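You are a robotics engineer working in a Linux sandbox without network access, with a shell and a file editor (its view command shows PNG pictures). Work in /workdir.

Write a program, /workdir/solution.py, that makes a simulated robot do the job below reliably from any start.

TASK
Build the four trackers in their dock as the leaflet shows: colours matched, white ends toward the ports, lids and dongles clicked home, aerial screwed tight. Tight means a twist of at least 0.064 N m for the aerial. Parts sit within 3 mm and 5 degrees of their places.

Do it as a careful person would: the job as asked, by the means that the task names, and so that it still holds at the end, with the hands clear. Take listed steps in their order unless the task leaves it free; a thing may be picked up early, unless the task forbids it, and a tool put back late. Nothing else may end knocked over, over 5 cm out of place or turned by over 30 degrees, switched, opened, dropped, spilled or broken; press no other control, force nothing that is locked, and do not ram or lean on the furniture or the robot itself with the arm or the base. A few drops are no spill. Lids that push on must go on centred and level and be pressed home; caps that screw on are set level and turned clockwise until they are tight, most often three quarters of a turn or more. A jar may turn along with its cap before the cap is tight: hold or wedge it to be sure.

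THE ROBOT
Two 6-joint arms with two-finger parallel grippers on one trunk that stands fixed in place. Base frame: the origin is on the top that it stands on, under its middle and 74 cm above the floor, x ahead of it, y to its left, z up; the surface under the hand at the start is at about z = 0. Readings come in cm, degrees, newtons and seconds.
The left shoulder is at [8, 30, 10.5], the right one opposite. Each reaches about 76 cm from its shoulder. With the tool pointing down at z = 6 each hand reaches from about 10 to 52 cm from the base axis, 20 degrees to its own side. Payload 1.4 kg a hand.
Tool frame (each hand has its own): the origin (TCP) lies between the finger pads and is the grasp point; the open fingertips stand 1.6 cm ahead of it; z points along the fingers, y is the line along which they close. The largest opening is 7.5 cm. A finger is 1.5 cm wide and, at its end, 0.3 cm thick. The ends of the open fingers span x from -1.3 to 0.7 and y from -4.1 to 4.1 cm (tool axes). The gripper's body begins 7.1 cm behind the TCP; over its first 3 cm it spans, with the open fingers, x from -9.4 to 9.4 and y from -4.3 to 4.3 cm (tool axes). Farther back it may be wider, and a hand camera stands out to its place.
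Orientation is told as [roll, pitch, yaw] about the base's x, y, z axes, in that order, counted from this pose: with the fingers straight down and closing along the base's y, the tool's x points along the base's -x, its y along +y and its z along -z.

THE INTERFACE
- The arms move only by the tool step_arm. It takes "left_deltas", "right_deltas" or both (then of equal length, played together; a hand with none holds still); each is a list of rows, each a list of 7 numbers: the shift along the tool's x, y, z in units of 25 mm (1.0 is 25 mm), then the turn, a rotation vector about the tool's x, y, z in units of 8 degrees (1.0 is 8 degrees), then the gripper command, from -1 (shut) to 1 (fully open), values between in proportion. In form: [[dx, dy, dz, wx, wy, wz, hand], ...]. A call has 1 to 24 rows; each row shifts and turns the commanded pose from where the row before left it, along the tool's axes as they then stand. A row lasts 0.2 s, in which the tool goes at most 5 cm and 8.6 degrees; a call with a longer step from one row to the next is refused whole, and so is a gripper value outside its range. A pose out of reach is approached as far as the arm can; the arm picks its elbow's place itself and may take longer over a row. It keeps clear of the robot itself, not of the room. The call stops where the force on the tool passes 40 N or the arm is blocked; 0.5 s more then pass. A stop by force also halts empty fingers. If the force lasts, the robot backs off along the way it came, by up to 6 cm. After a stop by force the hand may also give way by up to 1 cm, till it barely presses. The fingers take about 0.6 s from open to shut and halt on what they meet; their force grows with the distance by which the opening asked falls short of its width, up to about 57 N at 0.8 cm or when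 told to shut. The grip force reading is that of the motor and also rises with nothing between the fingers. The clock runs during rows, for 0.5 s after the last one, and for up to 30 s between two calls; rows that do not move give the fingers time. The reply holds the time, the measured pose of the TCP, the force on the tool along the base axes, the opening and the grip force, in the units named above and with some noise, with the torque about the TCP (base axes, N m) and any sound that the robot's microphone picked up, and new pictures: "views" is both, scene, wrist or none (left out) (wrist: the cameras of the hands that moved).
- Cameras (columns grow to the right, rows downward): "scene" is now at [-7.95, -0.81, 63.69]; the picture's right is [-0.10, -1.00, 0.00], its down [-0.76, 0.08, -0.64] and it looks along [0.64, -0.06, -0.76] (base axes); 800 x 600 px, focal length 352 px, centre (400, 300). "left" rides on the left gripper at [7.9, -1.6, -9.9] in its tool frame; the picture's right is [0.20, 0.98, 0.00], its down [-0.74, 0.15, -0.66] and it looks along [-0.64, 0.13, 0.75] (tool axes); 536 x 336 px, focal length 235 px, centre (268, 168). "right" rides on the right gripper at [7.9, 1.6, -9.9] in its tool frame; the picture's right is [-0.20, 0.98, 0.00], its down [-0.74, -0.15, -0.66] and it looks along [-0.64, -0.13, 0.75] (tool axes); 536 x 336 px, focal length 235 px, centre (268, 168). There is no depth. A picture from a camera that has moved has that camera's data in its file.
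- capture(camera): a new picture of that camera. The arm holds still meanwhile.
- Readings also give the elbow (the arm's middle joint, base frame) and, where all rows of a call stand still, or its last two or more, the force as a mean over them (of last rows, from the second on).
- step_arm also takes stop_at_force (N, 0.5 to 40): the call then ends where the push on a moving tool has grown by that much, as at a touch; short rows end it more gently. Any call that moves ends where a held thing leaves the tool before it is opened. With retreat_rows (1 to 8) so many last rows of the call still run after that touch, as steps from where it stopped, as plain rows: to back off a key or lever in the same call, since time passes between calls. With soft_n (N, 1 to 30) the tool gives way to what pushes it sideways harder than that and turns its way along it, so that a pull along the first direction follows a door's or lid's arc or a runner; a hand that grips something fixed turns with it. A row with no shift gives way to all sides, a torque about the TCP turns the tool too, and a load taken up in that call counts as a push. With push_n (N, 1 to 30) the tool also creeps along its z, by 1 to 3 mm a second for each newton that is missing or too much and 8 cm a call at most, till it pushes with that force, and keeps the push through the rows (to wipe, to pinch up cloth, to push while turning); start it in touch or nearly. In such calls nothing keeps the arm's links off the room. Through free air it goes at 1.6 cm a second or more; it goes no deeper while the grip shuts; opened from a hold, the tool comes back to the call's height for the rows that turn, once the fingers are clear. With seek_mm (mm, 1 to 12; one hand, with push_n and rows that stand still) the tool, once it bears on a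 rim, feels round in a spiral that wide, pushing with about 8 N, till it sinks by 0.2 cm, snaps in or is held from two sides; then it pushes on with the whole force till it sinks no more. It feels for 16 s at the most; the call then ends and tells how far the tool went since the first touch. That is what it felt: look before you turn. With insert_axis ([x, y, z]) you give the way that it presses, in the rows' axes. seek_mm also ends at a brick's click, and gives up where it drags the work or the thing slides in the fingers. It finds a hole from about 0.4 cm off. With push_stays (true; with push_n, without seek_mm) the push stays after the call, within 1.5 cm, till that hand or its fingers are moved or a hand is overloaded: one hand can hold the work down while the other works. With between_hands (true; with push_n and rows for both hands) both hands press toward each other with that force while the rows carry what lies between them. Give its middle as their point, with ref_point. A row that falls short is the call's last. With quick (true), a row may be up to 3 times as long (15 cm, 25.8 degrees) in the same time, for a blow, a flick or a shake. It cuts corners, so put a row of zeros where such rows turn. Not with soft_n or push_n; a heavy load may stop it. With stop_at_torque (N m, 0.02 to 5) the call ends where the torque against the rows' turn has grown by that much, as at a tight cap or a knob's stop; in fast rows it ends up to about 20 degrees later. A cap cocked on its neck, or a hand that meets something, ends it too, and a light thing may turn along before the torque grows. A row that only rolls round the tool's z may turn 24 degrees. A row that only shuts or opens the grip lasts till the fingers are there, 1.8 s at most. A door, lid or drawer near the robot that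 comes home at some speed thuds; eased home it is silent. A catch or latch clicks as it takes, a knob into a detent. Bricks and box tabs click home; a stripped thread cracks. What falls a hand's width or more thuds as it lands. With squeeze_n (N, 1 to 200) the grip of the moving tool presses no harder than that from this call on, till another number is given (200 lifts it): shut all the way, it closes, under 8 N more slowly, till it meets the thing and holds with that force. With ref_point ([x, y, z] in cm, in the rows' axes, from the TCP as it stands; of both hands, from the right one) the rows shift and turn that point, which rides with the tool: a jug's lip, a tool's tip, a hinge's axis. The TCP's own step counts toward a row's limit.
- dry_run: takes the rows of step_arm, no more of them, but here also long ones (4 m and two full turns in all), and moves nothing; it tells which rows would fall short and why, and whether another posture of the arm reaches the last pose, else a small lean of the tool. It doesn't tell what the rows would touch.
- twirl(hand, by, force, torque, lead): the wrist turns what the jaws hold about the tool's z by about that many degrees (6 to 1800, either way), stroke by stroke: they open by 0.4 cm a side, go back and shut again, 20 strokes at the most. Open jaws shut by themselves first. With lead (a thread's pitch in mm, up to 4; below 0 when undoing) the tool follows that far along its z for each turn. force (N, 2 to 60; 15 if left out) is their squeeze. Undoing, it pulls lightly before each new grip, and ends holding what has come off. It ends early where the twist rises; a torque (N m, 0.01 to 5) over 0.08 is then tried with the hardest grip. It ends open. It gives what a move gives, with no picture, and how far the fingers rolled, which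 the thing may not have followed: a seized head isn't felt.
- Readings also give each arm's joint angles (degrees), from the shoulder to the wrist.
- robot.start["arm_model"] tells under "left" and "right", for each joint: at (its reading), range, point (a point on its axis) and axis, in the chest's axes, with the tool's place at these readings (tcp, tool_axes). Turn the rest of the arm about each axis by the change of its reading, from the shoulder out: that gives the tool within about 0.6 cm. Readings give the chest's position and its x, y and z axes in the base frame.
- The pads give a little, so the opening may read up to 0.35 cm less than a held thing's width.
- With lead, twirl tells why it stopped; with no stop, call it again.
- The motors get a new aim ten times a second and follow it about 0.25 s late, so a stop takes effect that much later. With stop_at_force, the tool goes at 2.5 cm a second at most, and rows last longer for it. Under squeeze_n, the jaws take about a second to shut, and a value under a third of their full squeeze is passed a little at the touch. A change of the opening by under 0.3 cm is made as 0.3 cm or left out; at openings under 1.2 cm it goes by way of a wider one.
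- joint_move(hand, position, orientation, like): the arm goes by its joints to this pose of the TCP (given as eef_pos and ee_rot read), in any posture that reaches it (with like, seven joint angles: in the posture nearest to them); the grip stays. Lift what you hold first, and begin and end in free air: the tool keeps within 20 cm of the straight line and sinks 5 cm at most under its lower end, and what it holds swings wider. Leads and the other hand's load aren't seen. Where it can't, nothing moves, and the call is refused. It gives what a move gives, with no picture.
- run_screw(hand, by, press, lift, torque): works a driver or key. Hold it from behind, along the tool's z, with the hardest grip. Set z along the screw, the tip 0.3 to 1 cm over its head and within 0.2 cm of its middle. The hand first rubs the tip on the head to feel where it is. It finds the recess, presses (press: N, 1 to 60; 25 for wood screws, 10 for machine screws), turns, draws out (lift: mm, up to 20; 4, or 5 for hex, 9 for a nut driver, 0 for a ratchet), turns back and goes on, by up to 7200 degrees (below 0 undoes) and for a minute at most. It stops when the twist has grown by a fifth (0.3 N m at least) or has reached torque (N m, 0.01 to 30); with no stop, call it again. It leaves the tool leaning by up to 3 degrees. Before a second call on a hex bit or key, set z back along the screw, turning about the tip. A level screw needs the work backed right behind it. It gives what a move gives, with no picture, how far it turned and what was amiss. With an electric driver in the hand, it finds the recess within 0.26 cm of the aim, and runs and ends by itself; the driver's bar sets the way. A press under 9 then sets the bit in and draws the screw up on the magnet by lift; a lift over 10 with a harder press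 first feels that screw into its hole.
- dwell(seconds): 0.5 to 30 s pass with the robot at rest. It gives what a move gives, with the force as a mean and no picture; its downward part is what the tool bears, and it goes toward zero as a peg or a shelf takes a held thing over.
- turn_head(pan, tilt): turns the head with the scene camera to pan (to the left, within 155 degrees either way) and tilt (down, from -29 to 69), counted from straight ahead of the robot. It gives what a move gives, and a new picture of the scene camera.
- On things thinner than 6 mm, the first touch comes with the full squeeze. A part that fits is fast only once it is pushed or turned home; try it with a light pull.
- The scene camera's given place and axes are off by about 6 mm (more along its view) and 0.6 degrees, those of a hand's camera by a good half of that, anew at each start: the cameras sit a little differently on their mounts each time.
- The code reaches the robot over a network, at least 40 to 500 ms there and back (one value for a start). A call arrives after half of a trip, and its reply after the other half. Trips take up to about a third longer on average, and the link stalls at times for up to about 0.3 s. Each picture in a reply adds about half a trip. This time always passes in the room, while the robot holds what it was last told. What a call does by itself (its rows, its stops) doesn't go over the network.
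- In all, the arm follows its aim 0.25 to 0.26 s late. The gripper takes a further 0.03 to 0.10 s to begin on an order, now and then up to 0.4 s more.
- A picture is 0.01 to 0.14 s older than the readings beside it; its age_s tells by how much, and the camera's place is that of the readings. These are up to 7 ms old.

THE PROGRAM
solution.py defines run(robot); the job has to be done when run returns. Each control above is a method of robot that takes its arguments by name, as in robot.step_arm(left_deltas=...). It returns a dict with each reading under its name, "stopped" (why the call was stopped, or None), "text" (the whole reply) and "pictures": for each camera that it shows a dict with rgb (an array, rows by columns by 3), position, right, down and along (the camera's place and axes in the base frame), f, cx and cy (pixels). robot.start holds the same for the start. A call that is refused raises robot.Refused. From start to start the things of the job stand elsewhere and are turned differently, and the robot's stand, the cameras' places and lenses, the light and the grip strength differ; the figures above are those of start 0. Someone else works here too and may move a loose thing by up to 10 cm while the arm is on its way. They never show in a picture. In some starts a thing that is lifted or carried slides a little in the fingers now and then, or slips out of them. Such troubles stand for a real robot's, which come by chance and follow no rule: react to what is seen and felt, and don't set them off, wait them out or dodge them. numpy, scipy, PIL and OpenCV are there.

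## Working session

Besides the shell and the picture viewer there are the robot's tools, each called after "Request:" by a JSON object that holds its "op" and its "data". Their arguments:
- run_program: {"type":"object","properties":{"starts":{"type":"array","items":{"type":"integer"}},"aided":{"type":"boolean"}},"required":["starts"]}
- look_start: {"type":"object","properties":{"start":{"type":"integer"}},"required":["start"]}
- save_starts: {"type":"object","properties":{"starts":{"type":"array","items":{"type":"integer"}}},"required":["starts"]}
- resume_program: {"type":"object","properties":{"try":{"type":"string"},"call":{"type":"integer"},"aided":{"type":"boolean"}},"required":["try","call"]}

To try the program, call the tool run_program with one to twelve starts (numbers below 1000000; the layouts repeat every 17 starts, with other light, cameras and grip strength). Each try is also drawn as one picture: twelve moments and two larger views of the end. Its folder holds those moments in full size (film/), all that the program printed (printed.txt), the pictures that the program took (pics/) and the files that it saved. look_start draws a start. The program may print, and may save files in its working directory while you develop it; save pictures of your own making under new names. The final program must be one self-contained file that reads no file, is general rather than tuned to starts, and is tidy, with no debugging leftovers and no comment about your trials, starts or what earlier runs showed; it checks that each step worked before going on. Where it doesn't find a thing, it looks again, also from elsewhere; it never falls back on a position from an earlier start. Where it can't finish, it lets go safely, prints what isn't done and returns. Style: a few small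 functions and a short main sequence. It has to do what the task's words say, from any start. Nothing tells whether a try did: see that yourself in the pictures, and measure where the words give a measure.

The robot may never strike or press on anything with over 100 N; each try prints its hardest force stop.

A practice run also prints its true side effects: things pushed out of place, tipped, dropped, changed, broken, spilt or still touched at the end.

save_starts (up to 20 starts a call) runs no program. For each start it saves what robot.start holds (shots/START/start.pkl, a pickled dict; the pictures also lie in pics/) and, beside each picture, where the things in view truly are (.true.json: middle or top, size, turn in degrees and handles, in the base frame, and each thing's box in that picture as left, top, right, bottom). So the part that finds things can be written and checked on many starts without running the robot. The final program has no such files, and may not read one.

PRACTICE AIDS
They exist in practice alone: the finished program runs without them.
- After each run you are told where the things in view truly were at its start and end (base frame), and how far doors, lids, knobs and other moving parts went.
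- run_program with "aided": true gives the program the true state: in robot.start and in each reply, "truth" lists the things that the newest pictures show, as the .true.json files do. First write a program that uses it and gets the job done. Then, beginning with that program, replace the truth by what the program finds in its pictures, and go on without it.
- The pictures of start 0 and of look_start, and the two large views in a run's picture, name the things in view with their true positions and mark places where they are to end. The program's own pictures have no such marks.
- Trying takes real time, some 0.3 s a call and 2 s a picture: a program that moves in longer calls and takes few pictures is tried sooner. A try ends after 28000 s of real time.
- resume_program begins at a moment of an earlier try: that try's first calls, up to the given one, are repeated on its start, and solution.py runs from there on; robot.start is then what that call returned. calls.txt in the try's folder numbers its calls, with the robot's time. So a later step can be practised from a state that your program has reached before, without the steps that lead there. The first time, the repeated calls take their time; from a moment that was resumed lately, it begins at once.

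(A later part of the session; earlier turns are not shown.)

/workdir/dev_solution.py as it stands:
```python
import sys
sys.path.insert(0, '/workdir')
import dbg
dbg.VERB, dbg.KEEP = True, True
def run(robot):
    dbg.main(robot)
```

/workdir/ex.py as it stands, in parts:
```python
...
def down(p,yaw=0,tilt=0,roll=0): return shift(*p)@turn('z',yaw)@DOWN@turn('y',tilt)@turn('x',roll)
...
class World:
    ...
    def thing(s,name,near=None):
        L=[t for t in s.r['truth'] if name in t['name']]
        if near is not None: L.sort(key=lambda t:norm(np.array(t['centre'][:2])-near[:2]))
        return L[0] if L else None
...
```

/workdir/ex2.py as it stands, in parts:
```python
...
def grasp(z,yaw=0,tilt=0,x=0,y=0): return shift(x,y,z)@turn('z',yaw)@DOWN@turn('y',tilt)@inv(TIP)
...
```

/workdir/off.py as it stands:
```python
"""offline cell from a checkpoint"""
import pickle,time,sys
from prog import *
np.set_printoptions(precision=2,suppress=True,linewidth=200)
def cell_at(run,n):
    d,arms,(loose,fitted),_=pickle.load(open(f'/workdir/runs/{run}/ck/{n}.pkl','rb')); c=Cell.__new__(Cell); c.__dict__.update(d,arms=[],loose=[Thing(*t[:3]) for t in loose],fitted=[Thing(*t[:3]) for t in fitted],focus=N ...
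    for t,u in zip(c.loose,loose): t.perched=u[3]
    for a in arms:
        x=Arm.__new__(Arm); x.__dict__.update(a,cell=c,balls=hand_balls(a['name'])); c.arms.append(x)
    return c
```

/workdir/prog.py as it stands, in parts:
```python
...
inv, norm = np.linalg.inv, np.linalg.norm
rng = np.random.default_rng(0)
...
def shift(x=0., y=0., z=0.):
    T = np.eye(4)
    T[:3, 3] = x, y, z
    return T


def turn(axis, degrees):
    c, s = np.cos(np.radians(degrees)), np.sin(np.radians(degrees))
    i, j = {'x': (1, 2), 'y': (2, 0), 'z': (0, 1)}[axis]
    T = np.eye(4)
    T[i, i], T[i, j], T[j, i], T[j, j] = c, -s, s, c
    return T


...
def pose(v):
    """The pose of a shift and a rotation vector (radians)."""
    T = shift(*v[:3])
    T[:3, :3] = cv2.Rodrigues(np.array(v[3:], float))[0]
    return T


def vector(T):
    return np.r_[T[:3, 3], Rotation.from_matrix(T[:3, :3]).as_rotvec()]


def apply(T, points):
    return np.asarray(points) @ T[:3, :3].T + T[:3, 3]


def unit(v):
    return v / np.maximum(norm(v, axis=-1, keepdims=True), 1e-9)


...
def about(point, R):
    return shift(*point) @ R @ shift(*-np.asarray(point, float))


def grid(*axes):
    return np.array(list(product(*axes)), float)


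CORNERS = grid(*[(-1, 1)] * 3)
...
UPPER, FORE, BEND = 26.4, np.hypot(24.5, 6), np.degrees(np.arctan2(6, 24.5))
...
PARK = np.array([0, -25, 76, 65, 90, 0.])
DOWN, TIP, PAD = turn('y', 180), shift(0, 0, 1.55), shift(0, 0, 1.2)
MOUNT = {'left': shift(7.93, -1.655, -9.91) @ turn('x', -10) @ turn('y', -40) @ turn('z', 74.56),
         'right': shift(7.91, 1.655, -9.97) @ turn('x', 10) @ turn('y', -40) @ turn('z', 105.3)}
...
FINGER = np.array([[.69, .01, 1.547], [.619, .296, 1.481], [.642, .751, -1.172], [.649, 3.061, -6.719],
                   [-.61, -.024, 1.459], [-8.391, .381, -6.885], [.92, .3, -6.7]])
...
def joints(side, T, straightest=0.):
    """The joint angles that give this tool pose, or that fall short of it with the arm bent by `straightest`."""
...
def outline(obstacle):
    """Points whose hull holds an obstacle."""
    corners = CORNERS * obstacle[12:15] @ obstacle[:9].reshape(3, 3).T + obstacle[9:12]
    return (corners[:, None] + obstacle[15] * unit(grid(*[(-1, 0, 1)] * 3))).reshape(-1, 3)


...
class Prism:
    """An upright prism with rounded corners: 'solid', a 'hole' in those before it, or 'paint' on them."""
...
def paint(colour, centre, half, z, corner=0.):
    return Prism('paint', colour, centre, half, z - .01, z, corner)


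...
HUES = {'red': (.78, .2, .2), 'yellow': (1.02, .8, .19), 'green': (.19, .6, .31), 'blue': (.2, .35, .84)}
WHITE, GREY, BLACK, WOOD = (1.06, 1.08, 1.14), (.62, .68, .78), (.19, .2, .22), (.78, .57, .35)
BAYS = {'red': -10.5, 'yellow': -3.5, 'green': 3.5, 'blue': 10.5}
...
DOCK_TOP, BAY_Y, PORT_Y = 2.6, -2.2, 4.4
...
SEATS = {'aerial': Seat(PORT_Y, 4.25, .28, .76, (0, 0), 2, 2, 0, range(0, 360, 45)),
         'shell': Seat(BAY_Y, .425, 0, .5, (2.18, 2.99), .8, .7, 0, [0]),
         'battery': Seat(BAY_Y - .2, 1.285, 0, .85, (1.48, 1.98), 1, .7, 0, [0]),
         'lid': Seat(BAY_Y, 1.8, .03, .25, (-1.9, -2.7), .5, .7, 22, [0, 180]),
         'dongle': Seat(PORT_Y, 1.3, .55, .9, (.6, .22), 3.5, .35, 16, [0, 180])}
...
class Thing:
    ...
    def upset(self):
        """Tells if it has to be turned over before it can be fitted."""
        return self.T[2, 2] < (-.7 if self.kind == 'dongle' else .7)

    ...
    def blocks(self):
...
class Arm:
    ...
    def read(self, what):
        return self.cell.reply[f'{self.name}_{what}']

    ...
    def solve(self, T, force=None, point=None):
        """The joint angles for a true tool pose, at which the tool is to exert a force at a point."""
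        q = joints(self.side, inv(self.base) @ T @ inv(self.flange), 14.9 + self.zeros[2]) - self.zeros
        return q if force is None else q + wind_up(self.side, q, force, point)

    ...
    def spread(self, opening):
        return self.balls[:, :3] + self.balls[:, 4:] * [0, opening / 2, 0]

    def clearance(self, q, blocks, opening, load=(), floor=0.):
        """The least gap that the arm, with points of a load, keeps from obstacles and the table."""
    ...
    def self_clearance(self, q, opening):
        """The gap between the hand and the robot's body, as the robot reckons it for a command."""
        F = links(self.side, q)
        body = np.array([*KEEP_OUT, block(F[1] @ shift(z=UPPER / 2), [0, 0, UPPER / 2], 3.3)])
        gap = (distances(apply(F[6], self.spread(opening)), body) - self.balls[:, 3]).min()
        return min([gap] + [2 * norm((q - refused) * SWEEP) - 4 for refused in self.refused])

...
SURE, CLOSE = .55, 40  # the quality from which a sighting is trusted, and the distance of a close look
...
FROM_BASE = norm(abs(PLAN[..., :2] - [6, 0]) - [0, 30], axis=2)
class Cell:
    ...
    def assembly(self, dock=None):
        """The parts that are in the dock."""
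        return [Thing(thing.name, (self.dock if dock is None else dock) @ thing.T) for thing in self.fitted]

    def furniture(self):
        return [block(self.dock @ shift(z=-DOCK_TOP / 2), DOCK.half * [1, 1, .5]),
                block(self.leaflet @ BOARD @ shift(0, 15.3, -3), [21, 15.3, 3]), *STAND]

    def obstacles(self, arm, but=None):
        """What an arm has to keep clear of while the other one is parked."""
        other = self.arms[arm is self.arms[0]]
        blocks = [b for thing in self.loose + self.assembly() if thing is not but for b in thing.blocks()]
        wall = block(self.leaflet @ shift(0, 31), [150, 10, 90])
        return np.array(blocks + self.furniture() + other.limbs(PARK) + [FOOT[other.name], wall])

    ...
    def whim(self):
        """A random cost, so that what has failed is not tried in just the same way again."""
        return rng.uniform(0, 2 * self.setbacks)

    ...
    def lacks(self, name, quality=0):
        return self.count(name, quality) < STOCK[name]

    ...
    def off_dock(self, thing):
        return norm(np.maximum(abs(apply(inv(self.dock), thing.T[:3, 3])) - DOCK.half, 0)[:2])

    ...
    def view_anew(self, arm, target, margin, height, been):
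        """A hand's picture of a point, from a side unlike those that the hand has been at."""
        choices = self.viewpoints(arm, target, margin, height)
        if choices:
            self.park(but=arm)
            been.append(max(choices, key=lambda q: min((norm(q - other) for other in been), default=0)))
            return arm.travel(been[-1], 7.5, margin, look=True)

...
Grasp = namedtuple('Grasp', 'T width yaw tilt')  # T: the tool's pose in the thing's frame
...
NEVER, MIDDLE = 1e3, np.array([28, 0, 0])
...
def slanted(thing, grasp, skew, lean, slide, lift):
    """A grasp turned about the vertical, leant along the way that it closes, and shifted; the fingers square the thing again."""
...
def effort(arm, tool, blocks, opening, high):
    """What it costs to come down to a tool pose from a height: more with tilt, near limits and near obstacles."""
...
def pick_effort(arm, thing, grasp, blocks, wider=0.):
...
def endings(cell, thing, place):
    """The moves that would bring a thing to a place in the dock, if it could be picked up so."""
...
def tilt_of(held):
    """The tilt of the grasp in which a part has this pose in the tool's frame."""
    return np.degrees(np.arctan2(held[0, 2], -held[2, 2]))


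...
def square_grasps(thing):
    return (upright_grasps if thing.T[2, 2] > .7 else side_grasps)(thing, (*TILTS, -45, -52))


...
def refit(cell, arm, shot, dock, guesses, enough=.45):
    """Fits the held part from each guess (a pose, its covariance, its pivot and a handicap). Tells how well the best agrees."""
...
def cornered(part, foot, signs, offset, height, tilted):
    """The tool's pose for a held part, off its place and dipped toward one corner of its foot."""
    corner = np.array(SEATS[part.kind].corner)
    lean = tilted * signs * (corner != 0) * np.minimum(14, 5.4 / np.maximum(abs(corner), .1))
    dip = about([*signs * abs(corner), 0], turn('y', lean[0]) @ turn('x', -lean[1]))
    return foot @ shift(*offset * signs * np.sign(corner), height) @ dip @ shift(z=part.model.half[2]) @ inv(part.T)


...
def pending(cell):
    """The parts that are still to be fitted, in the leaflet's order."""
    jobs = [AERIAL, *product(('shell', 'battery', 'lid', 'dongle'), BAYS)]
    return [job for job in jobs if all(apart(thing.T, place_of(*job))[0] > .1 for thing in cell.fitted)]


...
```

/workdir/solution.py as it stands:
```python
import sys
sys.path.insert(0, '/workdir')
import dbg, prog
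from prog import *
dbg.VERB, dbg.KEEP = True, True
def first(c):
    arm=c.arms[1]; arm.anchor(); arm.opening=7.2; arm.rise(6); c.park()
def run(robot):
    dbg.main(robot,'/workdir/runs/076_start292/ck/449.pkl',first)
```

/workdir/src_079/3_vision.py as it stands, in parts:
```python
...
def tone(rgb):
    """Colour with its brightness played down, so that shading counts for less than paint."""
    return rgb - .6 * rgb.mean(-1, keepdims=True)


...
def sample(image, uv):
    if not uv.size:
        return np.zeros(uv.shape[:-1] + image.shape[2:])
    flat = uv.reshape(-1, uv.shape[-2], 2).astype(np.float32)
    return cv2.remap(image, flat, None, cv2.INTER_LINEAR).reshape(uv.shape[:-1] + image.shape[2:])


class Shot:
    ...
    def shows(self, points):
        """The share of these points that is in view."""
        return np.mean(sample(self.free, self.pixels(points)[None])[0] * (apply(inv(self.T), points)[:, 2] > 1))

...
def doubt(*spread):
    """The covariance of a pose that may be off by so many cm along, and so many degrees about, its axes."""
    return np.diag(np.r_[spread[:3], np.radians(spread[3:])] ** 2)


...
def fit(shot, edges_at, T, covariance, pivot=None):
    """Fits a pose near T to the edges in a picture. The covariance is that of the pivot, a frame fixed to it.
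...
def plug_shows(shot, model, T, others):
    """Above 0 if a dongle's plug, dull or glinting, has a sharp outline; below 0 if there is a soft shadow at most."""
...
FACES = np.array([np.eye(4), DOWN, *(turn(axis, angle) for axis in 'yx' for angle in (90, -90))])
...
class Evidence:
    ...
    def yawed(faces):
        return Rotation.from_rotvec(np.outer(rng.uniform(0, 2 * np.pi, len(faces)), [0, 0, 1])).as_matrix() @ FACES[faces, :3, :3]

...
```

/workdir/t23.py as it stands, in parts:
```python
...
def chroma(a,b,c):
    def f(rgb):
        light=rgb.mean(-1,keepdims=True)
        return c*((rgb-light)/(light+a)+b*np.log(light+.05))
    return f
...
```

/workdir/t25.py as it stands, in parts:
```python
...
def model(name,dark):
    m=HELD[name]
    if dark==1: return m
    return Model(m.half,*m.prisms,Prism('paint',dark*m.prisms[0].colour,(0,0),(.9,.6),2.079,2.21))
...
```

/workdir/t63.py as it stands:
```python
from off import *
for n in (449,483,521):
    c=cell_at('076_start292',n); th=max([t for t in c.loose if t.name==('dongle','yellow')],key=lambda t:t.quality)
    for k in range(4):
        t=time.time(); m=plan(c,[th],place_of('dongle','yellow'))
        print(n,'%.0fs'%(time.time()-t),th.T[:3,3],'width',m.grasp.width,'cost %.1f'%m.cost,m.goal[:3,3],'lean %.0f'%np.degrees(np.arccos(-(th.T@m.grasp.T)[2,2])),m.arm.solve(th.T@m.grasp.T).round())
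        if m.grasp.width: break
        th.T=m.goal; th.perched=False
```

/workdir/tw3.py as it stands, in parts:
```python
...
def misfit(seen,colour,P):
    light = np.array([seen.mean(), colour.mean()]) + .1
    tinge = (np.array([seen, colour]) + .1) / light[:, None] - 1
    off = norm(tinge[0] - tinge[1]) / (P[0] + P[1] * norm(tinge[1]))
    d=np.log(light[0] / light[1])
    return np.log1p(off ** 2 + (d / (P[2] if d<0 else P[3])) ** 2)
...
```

```bash
cd /workdir; cat > e9.py <<'EOF'
import glob,textwrap
R={}
def r(key,text): R[key]=text.strip('\n')
r('1:119','''
cosine = (r * r + z * z - UPPER ** 2 - FORE ** 2) / (2 * UPPER * FORE)
bend = np.arccos(np.clip(cosine, -1, np.cos(np.radians(straightest))))''')
r('1:135','''
axes = np.array([sign * f[:3, i] for f, i, sign in zip(F, (2, 1, 1, 1, 0, 2), (-side, 1, 1, 1, -side, -side))])''')
r('1:144','''
back = np.interp(-z, [-1.5, 3.1, 4.9], [-.6, -4.9, -8.4])
thick = np.interp(-z, [-1.5, 1.17, 6.7], [.3, .75, 3.06])''')
r('1:146','''
xs, ys = np.linspace(back + r, .7 - r, 3 + int(-back / 1.4)), np.linspace(r, thick - r, 2 + (z < -3))
for x, y, s in product(xs, ys, (1, -1)):''')
r('2:30','''
"""A body of prisms, with points along its edges; shiny prisms have none, as they may be light or dark."""''')
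r('2:78','''
Prism('hole', BLACK, (x, PORT_Y), (.625, .254), -1, 0),
Prism('hole', GREY, (x, BAY_Y), (2.25, 3.04), -.5, 0)]''')
r('2:97','''
paint((.33, .35, .41), (0, 0), (1.12, 1.12), .705, 1.12),
paint(WHITE, (0, 0), (.33, .33), .705, .33))''')
r('3:42','''
share = lambda rgb: np.clip(chroma(rgb) @ key / (key @ key) - .1, 0, .5)
shot.toned = lambda rgb: .4 * tone(rgb) + share(rgb)[..., None] * unit(key)''')
r('3:177','''
"""How well the colours of a model's upper faces agree with the picture; small marks count extra."""''')
r('3:208','''
seen = sample(shot.rgb, uv[None])[0]
merit = np.array([16 * plug_shows(shot, model, T, others) if lying else 0. for T in poses])''')
r('3:233','''
"""Only a part's top bears print: above 0 if the face in view agrees, below 0 if not, 0 if neither shows."""''')
r('3:246','''
for s in (-1, 1) for a, b, *span in lines
for t in np.linspace(*span)]).transpose(1, 0, 2)''')
r('3:252','''
fits = [fit(shot, edges_at, inv(MOUNT[name]), spread, np.eye(4)) for spread in spreads]
T, agreed, _ = max(fits, key=lambda found: found[1])''')
r('3:260','''
PALETTE = {**HUES, 'wood': WOOD, 'dark': (.3, .3, .33),
           'table': (1, 1, 1), 'shade': (.72, .72, .72), 'tan': (1, .88, .7)}''')
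r('3:364','''
probes = [(p, HUES[colour]) for colour in BAYS
          for p in marks[colour] + [(BAYS[colour] + s, -5.9) for s in (-1.4, 1.4)]]''')
r('3:374','''
T = shift(*middle, DOCK_TOP) @ turn('z', 1.5 * merit.argmax()) @ shift(*-np.array(mark))
found.append((merit.max(), T))''')
r('3:427','''
gains = [(unexplained - misfit(t)) * shot.free[::2, ::2] * (1 - too_wide) for t in tints]
self.gains = np.float32(np.hstack(gains))''')
r('3:438','''
"""Climbs by random steps, from many poses resting around a point, to the one that explains the pictures best."""''')
r('3:445','''
"""A pose is lifted out of the scene; floating counts against it, and leaning, most if on nothing."""''')
r('3:455','''
yaws = Rotation.from_rotvec(np.outer(rng.uniform(0, 2 * np.pi, len(faces)), [0, 0, 1]))
return yaws.as_matrix() @ FACES[faces, :3, :3]''')
r('3:458','''
ranked = np.argsort(-merit(yawed(rng.integers(0, 6, len(places))), places))
places = places[ranked[rng.integers(0, 40, len(chains))]]''')
r('3:464','''
rotations = (turns @ rotations[:, None]).reshape(-1, 3, 3)
places = (places[:, None] + steps[..., :3]).reshape(-1, 3)''')
r('4:11','''
aim = np.average([*ends, [ends[n % 2][0], *PARK[1:]]], 0, rng.random(3) ** 2)
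aim += rng.normal(0, [25, 30, 30, 35, 30, 35])''')
r('4:36','''
self.base = about([6, 30 * self.side, 10.5], pose(error[:6]))
self.zeros, self.flange = error[6:12], pose(error[12:])''')
r('4:43','''
R = turn('z', yaw) @ turn('y', pitch) @ turn('x', roll) @ DOWN
return joints(self.side, shift(*self.read('eef_pos')) @ R)''')
r('4:78','''
hand = apply(F[6], np.vstack([self.spread(opening), *load]))
radii = np.r_[self.balls[:, 3], np.zeros(len(load))]''')
r('4:148','''
folded = np.c_[ends[:, :1], [PARK[1:]] * 2]
for vias in [[], *([np.mean(pair, 0)] for pair in lifted), *lifted, *raised, folded]:''')
r('4:161','''
"""Legs that come down on a pose always alike, so that the joints trail by a known lag; and that lag."""''')
r('4:180','''
J = np.array([vector(inv(here) @ self.tool(self.command + step) @ TIP) for step in np.eye(6)])
J[:, 3:] *= 12''')
r('4:184','''
"""Comes down to a pose and makes up for what it falls short. Tells if the fingers got there untwisted."""''')
r('4:196','''
"""Goes down in steps till the arm stays behind its command. Tells if that was before the fingers got low."""''')
r('4:212','''
hand = [(FINGER[part] + [0, width / 2, 0]) * [1, s, 1]
        for s in (-1, 1) for part in ([0, 1, 2, 4, 5, 6], [2, 3, 5, 6])]''')
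r('5:16','''
self.robot, self.reply, self.sounds = robot, robot.start, ''
self.setbacks, self.slid, self.tight = 0, False, False''')
r('5:88','''
self.belief = belief
self.variance = self.variance - gain @ H @ self.variance + np.diag([1e-5] * 3 + [1e-4] * 42)''')
r('5:104','''
height = .15 if eye[2] - thing.T[2, 3] > .5 * distance else .7  # from the side, the arm's sag shows''')
r('5:111','''
hidden = [outline(b) for b in self.furniture()[:2]]
hidden += [apply(thing.T, CORNERS * thing.model.half) for thing in self.assembly()]''')
r('5:124','''
least = .3 if self.lacks(thing.name, SURE) else SURE
if thing.quality > least and not any(map(thing.overlaps, self.loose)):''')
r('5:221','''
target = apply(self.dock, [rng.uniform(-8, 8), 0, 0])
shot = self.view_anew(arm, target, 3 if sighted < 2 else 2, 18.5, been)''')
r('5:251','''
likely = cv2.blur(np.float32(likely & (FROM_BASE[::5, ::5] < 62)), (4, 4))
likely *= apply(inv(self.leaflet), points)[..., 1] < 10''')
r('5:276','''
return [t for t in found if t.perched or t.upset() or not self.off_dock(t)][:1] or found''')
r('6:16','''
T = shift(z=height) @ turn('z', yaw) @ DOWN @ turn('y', tilt) @ inv(TIP)
return Grasp(T, 2 * half[int(yaw % 180 == 0)], yaw, tilt)''')
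r('6:35','''
height = max(.35 + .55 * abs(np.sin(np.radians(tilt))), half[2] - .2, 2 * half[2] - 1.1)
tips = foot @ shift(z=height) @ turn('z', yaw)''')
r('6:48','''
"""A grasp turned about the vertical, leant the way that it closes, and shifted; the fingers square the thing."""''')
r('6:79','''
sunk = max(0, abs(thing.T[2, :3]) @ thing.model.half - thing.T[2, 3])  # then the table seems as much too low''')
r('6:83','''
grips_neighbour = cost < NEVER and arm.clearance(arm.solve(tool), blocks, grasp.width) < 0
return cost + NEVER * grips_neighbour''')
r('6:134','''
leans = np.minimum([60, 45, 72], abs(tilt_of(held) - move.final.tilt) + np.array([0, -12, 12]))
for wall, lean in product(walls, leans):''')
r('6:138','''
cost = max(0, 20 - room) + max(0, lean - 60) + 60 * (1 + poses[0][2, 2]) + cell.whim()
options.append((cost, wall, poses))''')
r('6:140','''
gauging = wall @ shift(0, 2, -1) @ inv(wall) @ poses[-1]
ends = shift(*1.5 * wall[:3, 1]) @ poses[0], poses[0], poses[3], poses[-1], gauging''')
r('6:165','''
options = [(norm(spot - MIDDLE) + rng.uniform(0, 25), *spot[:2], yaw)
           for spot in spots for yaw in range(0, 360, 30)]''')
r('6:174','''
"""Picks that only lift a thing to put it down elsewhere. If no square grasp is easy, the best are slanted."""''')
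r('6:179','''
cost = extra + abs(slant) @ [.25, .7, 3, 8] + NEVER * (grasp.width > 6.4)
cost += pick_effort(arm, thing, grasp, blocks[arm])''')
r('6:193','''
"""Picks that turn a thing a quarter nearer upright: the hand leans one way to take it, the other to put it down."""''')
r('6:209','''
costs = [pick.cost + pick_effort(pick.arm, Thing(thing.name, spot @ pick.goal), pick.final, blocks[pick.arm])
         for pick in picks]
cost, i = min(costs), np.argmin(costs)''')
r('6:210','')
r('6:238','''
core = apply(thing.T, grid(*[(-1, 0, 1)] * 3) * (half - .35))
grasps = list(product(cell.arms, square_grasps(thing)))''')
r('6:250','''
costs = [cost + max(effort(arm, shift(*step * way) @ tool, blocks[arm], 1.2, 5) for step in steps[1::2])
         for cost, arm, tool in hands]''')
r('6:251','''
cost, (_, arm, tool) = min(costs), hands[np.argmin(costs)]''')
r('6:269','''
return sum(min([40] + [move.cost for move in endings(cell, Thing(name, cell.dock @ place), place)])
           for name, place in jobs)''')
r('6:273','''
"""The best way to push the dock a little, if that eases these jobs: an arm, its pose, which way and how far."""''')
r('6:308','''
easy = move and move.cost < 18 + (ends[0].cost if ends else 0)
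if not easy and (ends or thing.perched or thing.upset()):''')
r('7:100','''
"""Fits the held part from each guess (pose, covariance, pivot and handicap). Tells how well the best agrees."""''')
r('7:134','''
turns = [about(pads[:3, 3], pose([0, 0, 0, *angle * pads[:3, 1]])) for angle in np.radians(range(-48, 49, 8))]''')
r('7:135','''
guesses = [(R @ T, doubt(.3, .04, .3, 1, 5, 1), pads, 0) for R in turns]
refit(cell, arm, shot, dock, guesses, max(.55, agreed + .15))''')
r('7:142','''
"""Finds a slim part's tilt in the fingers, by the level in the dock's frame that its foot stands on, if any."""''')
r('7:147','''
dock = cell.dock if dock is None else dock
sole = CORNERS[::2] * [*SEATS[part.kind].corner, part.model.half[2] - .07]''')
r('7:187','''
leeway = 16 if effort(arm, tool, cell.obstacles(arm), move.grasp.width, 3) < 9 else 7
if touching and abs(tilt - end) < leeway:''')
r('7:214','''
stages = [(-.25, depth - .2, 1, [0, 0, -2.5], 3),
          *((0, depth - .2, 1, [x, y, -2.5], rows) for x, y, rows in pushes),''')
r('7:220','''
start = cornered(part, foot, signs, -.25, depth + .1, 1)
room = min(arm.self_clearance(q, width) for q, _ in legs[:7])''')
r('7:446','''
left = [f'{colour or "the"} {kind}' for kind, colour in pending(cell)]
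left += ['tightening the aerial'] * (not cell.tight)''')
for f in sorted(glob.glob('src/*.py')):
    out=[]
    for i,l in enumerate(open(f).read().split('\n'),1):
        k=f'{f[4]}:{i}'
        if k in R:
            if R[k]: out+= [' '*(len(l)-len(l.lstrip()))+x for x in R[k].split('\n')]
            else: print('dropped',l)
        else: out.append(l)
    open(f,'w').write('\n'.join(out))
EOF
python3 e9.py; ./mk.sh; awk 'length>120 {print FILENAME":"FNR": "$0}' src/*.py; python3 -c "import prog"; diff -U2 src_079/3_vision.py src/3_vision.py | grep -v '^@@' | cut -c1-140 | grep -v '"""' | head -120
```

```text
dropped                       for i, pick in enumerate(picks))
--- src_079/3_vision.py	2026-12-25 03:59:09.373057008 +0000
+++ src/3_vision.py	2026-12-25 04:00:07.790795597 +0000
         chroma = lambda rgb: (rgb - rgb.mean(-1, keepdims=True)) / (rgb.mean(-1, keepdims=True) + .05)
         key, shot = chroma(np.array(hue)), copy(self)
-        shot.toned = lambda rgb: .4 * tone(rgb) + np.clip(chroma(rgb) @ key / (key @ key) - .1, 0, .5)[..., None] * unit(key)
+        share = lambda rgb: np.clip(chroma(rgb) @ key / (key @ key) - .1, 0, .5)
+        shot.toned = lambda rgb: .4 * tone(rgb) + share(rgb)[..., None] * unit(key)
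         shot.tone = np.float32(shot.toned(self.rgb))
         return shot
 
 def likeness(shot, model, T):
     above, eye = T[:3, 3] + [0, 0, 1000], shot.T[:3, 3]
     rays = unit(grid(*[np.linspace(-1, 1, 41) * norm(model.half)] * 2, [-1000]))
     uv = grid(*np.linspace(corners.min(0) - 5, corners.max(0) + 5, 60).T)
     uv, area = uv[sample(shot.free, uv[None])[0] > .99], np.prod(uv[61] - uv[0])
-    seen, merit = sample(shot.rgb, uv[None])[0], np.array([16 * plug_shows(shot, model, T, others) if lying else 0. for T in poses])
+    seen = sample(shot.rgb, uv[None])[0]
+    merit = np.array([16 * plug_shows(shot, model, T, others) if lying else 0. for T in poses])
     colours = np.stack([render([(model, T), *others], shot.T[:3, 3], shot.rays(uv))[1] for T in poses], 1)
     bare = (colours == 1).all((1, 2)) & (seen.min(1) > .75 * seen.max(1))
 
 def right_way_up(shot, model, T):
     facing = unit(shot.T[:3, 3] - T[:3, 3]) @ T[:3, 2]
     points = apply(T, grid(np.linspace(-.9, .9, 19), np.linspace(-1.1, .5, 17), [np.sign(facing) * model.half[2]]))
     points, tangents = np.array([((FINGER[a] + t * (FINGER[b] - FINGER[a]) + [0, 3.75, 0]) * [1, s, 1],
                                   (FINGER[b] - FINGER[a]) * [s, 1, s])
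-                                 for s in (-1, 1) for a, b, *span in lines for t in np.linspace(*span)]).transpose(1, 0, 2)
+                                 for s in (-1, 1) for a, b, *span in lines
+                                 for t in np.linspace(*span)]).transpose(1, 0, 2)
 
     def edges_at(T):
         return apply(T, points), across, np.full((len(points), 3), .25)
     spreads = [doubt(.25 * k, .25 * k, .5 * k, .18, .18, .18) for k in (1, 1, 1.5, 1.5, 2, 2)]
-    T, agreed, _ = max((fit(shot, edges_at, inv(MOUNT[name]), spread, np.eye(4)) for spread in spreads), key=lambda found: found[1])
+    fits = [fit(shot, edges_at, inv(MOUNT[name]), spread, np.eye(4)) for spread in spreads]
+    T, agreed, _ = max(fits, key=lambda found: found[1])
     return inv(T), agreed
 
 CELL = .2
 PLAN = np.stack(np.meshgrid(np.arange(-26, 82, CELL), np.arange(-86, 86, CELL), [0.], indexing='ij'), -1)[:, :, 0]
-PALETTE = {**HUES, 'wood': WOOD, 'dark': (.3, .3, .33), 'table': (1, 1, 1), 'shade': (.72, .72, .72), 'tan': (1, .88, .7)}
+PALETTE = {**HUES, 'wood': WOOD, 'dark': (.3, .3, .33),
+           'table': (1, 1, 1), 'shade': (.72, .72, .72), 'tan': (1, .88, .7)}
 BARE = list(PALETTE).index('table')  # this colour and those after it are the table's
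 
     view = PlanView(shot, DOCK_TOP)
     marks = {colour: [(x, -5.9), (x - 1.425, PORT_Y), (x + 1.425, PORT_Y)] for colour, x in BAYS.items()}
-    probes = [(p, HUES[colour]) for colour in BAYS for p in marks[colour] + [(BAYS[colour] + s, -5.9) for s in (-1.4, 1.4)]]
+    probes = [(p, HUES[colour]) for colour in BAYS
+              for p in marks[colour] + [(BAYS[colour] + s, -5.9) for s in (-1.4, 1.4)]]
     probes += [(p, GREY) for p in product((-13.6, -7, 0, 7, 13.6), (-5.7, 2))]
     points, wanted = np.array([p for p, _ in probes]), tint(np.array([c for _, c in probes]))
             seen = sample(view.tint, (((points - mark) @ turns + middle - PLAN[0, 0, :2]) / CELL)[..., ::-1])
             merit = np.exp(-(norm(seen - wanted, axis=2) / .4) ** 2).mean(1)
-            found.append((merit.max(), shift(*middle, DOCK_TOP) @ turn('z', 1.5 * merit.argmax()) @ shift(*-np.array(mark))))
+            T = shift(*middle, DOCK_TOP) @ turn('z', 1.5 * merit.argmax()) @ shift(*-np.array(mark))
+            found.append((merit.max(), T))
     return [T for merit, T in sorted(found, key=lambda pair: -pair[0])[:6] if merit > .3]
 
         too_wide = cv2.morphologyEx(np.uint8(unexplained > .1), cv2.MORPH_OPEN, np.ones((55, 55)))  # the floor, for one
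         tints, self.which = np.unique(tints, axis=0, return_inverse=True)
-        self.gains = np.float32(np.hstack([(unexplained - misfit(t)) * shot.free[::2, ::2] * (1 - too_wide) for t in tints]))
+        gains = [(unexplained - misfit(t)) * shot.free[::2, ::2] * (1 - too_wide) for t in tints]
+        self.gains = np.float32(np.hstack(gains))
         self.depth = np.float32(depth.reshape(seen.shape[:2]))
 
 
 def search_pose(shots, scene, model, near):
     points, outer, areas, tints = skin(model)
     views, rays = [Evidence(shot, scene, tints) for shot in shots], unit(grid(*[np.arange(-22, 22, .25)] * 2, [-1000]))
 
     def merit(rotations, places):
         turned, hull, facing = (vectors @ rotations.transpose(0, 2, 1) for vectors in (points, outer, areas))
         ground = sample(relief, 4 * (1.3 * turned + (places - near + 22)[:, None])[..., :2]).max(1) < .1
 
     def yawed(faces):
-        return Rotation.from_rotvec(np.outer(rng.uniform(0, 2 * np.pi, len(faces)), [0, 0, 1])).as_matrix() @ FACES[faces, :3, :3]
+        yaws = Rotation.from_rotvec(np.outer(rng.uniform(0, 2 * np.pi, len(faces)), [0, 0, 1]))
+        return yaws.as_matrix() @ FACES[faces, :3, :3]
 
     places, chains = near + grid(*[np.arange(-15, 15.1, .5)] * 2, [0]), np.arange(120)
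-    places = places[np.argsort(-merit(yawed(rng.integers(0, 6, len(places))), places))[rng.integers(0, 40, len(chains))]]
+    ranked = np.argsort(-merit(yawed(rng.integers(0, 6, len(places))), places))
+    places = places[ranked[rng.integers(0, 40, len(chains))]]
     rotations = yawed(chains % 6)
     for scale in np.geomspace(1, .04, 50):
         steps[..., 3:5] *= (chains >= 36)[:, None, None]  # the first chains stay level
         turns = Rotation.from_rotvec(steps[..., 3:].reshape(-1, 3)).as_matrix().reshape(-1, 12, 3, 3)
-        rotations, places = (turns @ rotations[:, None]).reshape(-1, 3, 3), (places[:, None] + steps[..., :3]).reshape(-1, 3)
+        rotations = (turns @ rotations[:, None]).reshape(-1, 3, 3)
+        places = (places[:, None] + steps[..., :3]).reshape(-1, 3)
         gains = merit(rotations, places).reshape(-1, 12)
         kept = np.argsort(-gains.max(1))[:int(20 + 200 * scale)]
```

```bash
cd /workdir; cp dev_solution.py solution.py; export OMP_NUM_THREADS=1; python3 t63.py 2>&1 | head -3
```

```text
449 9s [ 67.1  -31.72   0.58] width 0 cost 1.8 [ 69.17 -23.99   0.58] lean 31 [-4. 55. 55. 42. 95. 99.]
449 10s [ 69.17 -23.99   0.58] width 0 cost -35.8 [ 61.17 -23.99   0.58] lean 33 [  2.  61.  45.  44.  92. 100.]
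449 5s [ 61.17 -23.99   0.58] width 4.4 cost 14.6 [17.    9.    0.59] lean 31 [ 10.  57.  47.  56. 111.  38.]
```

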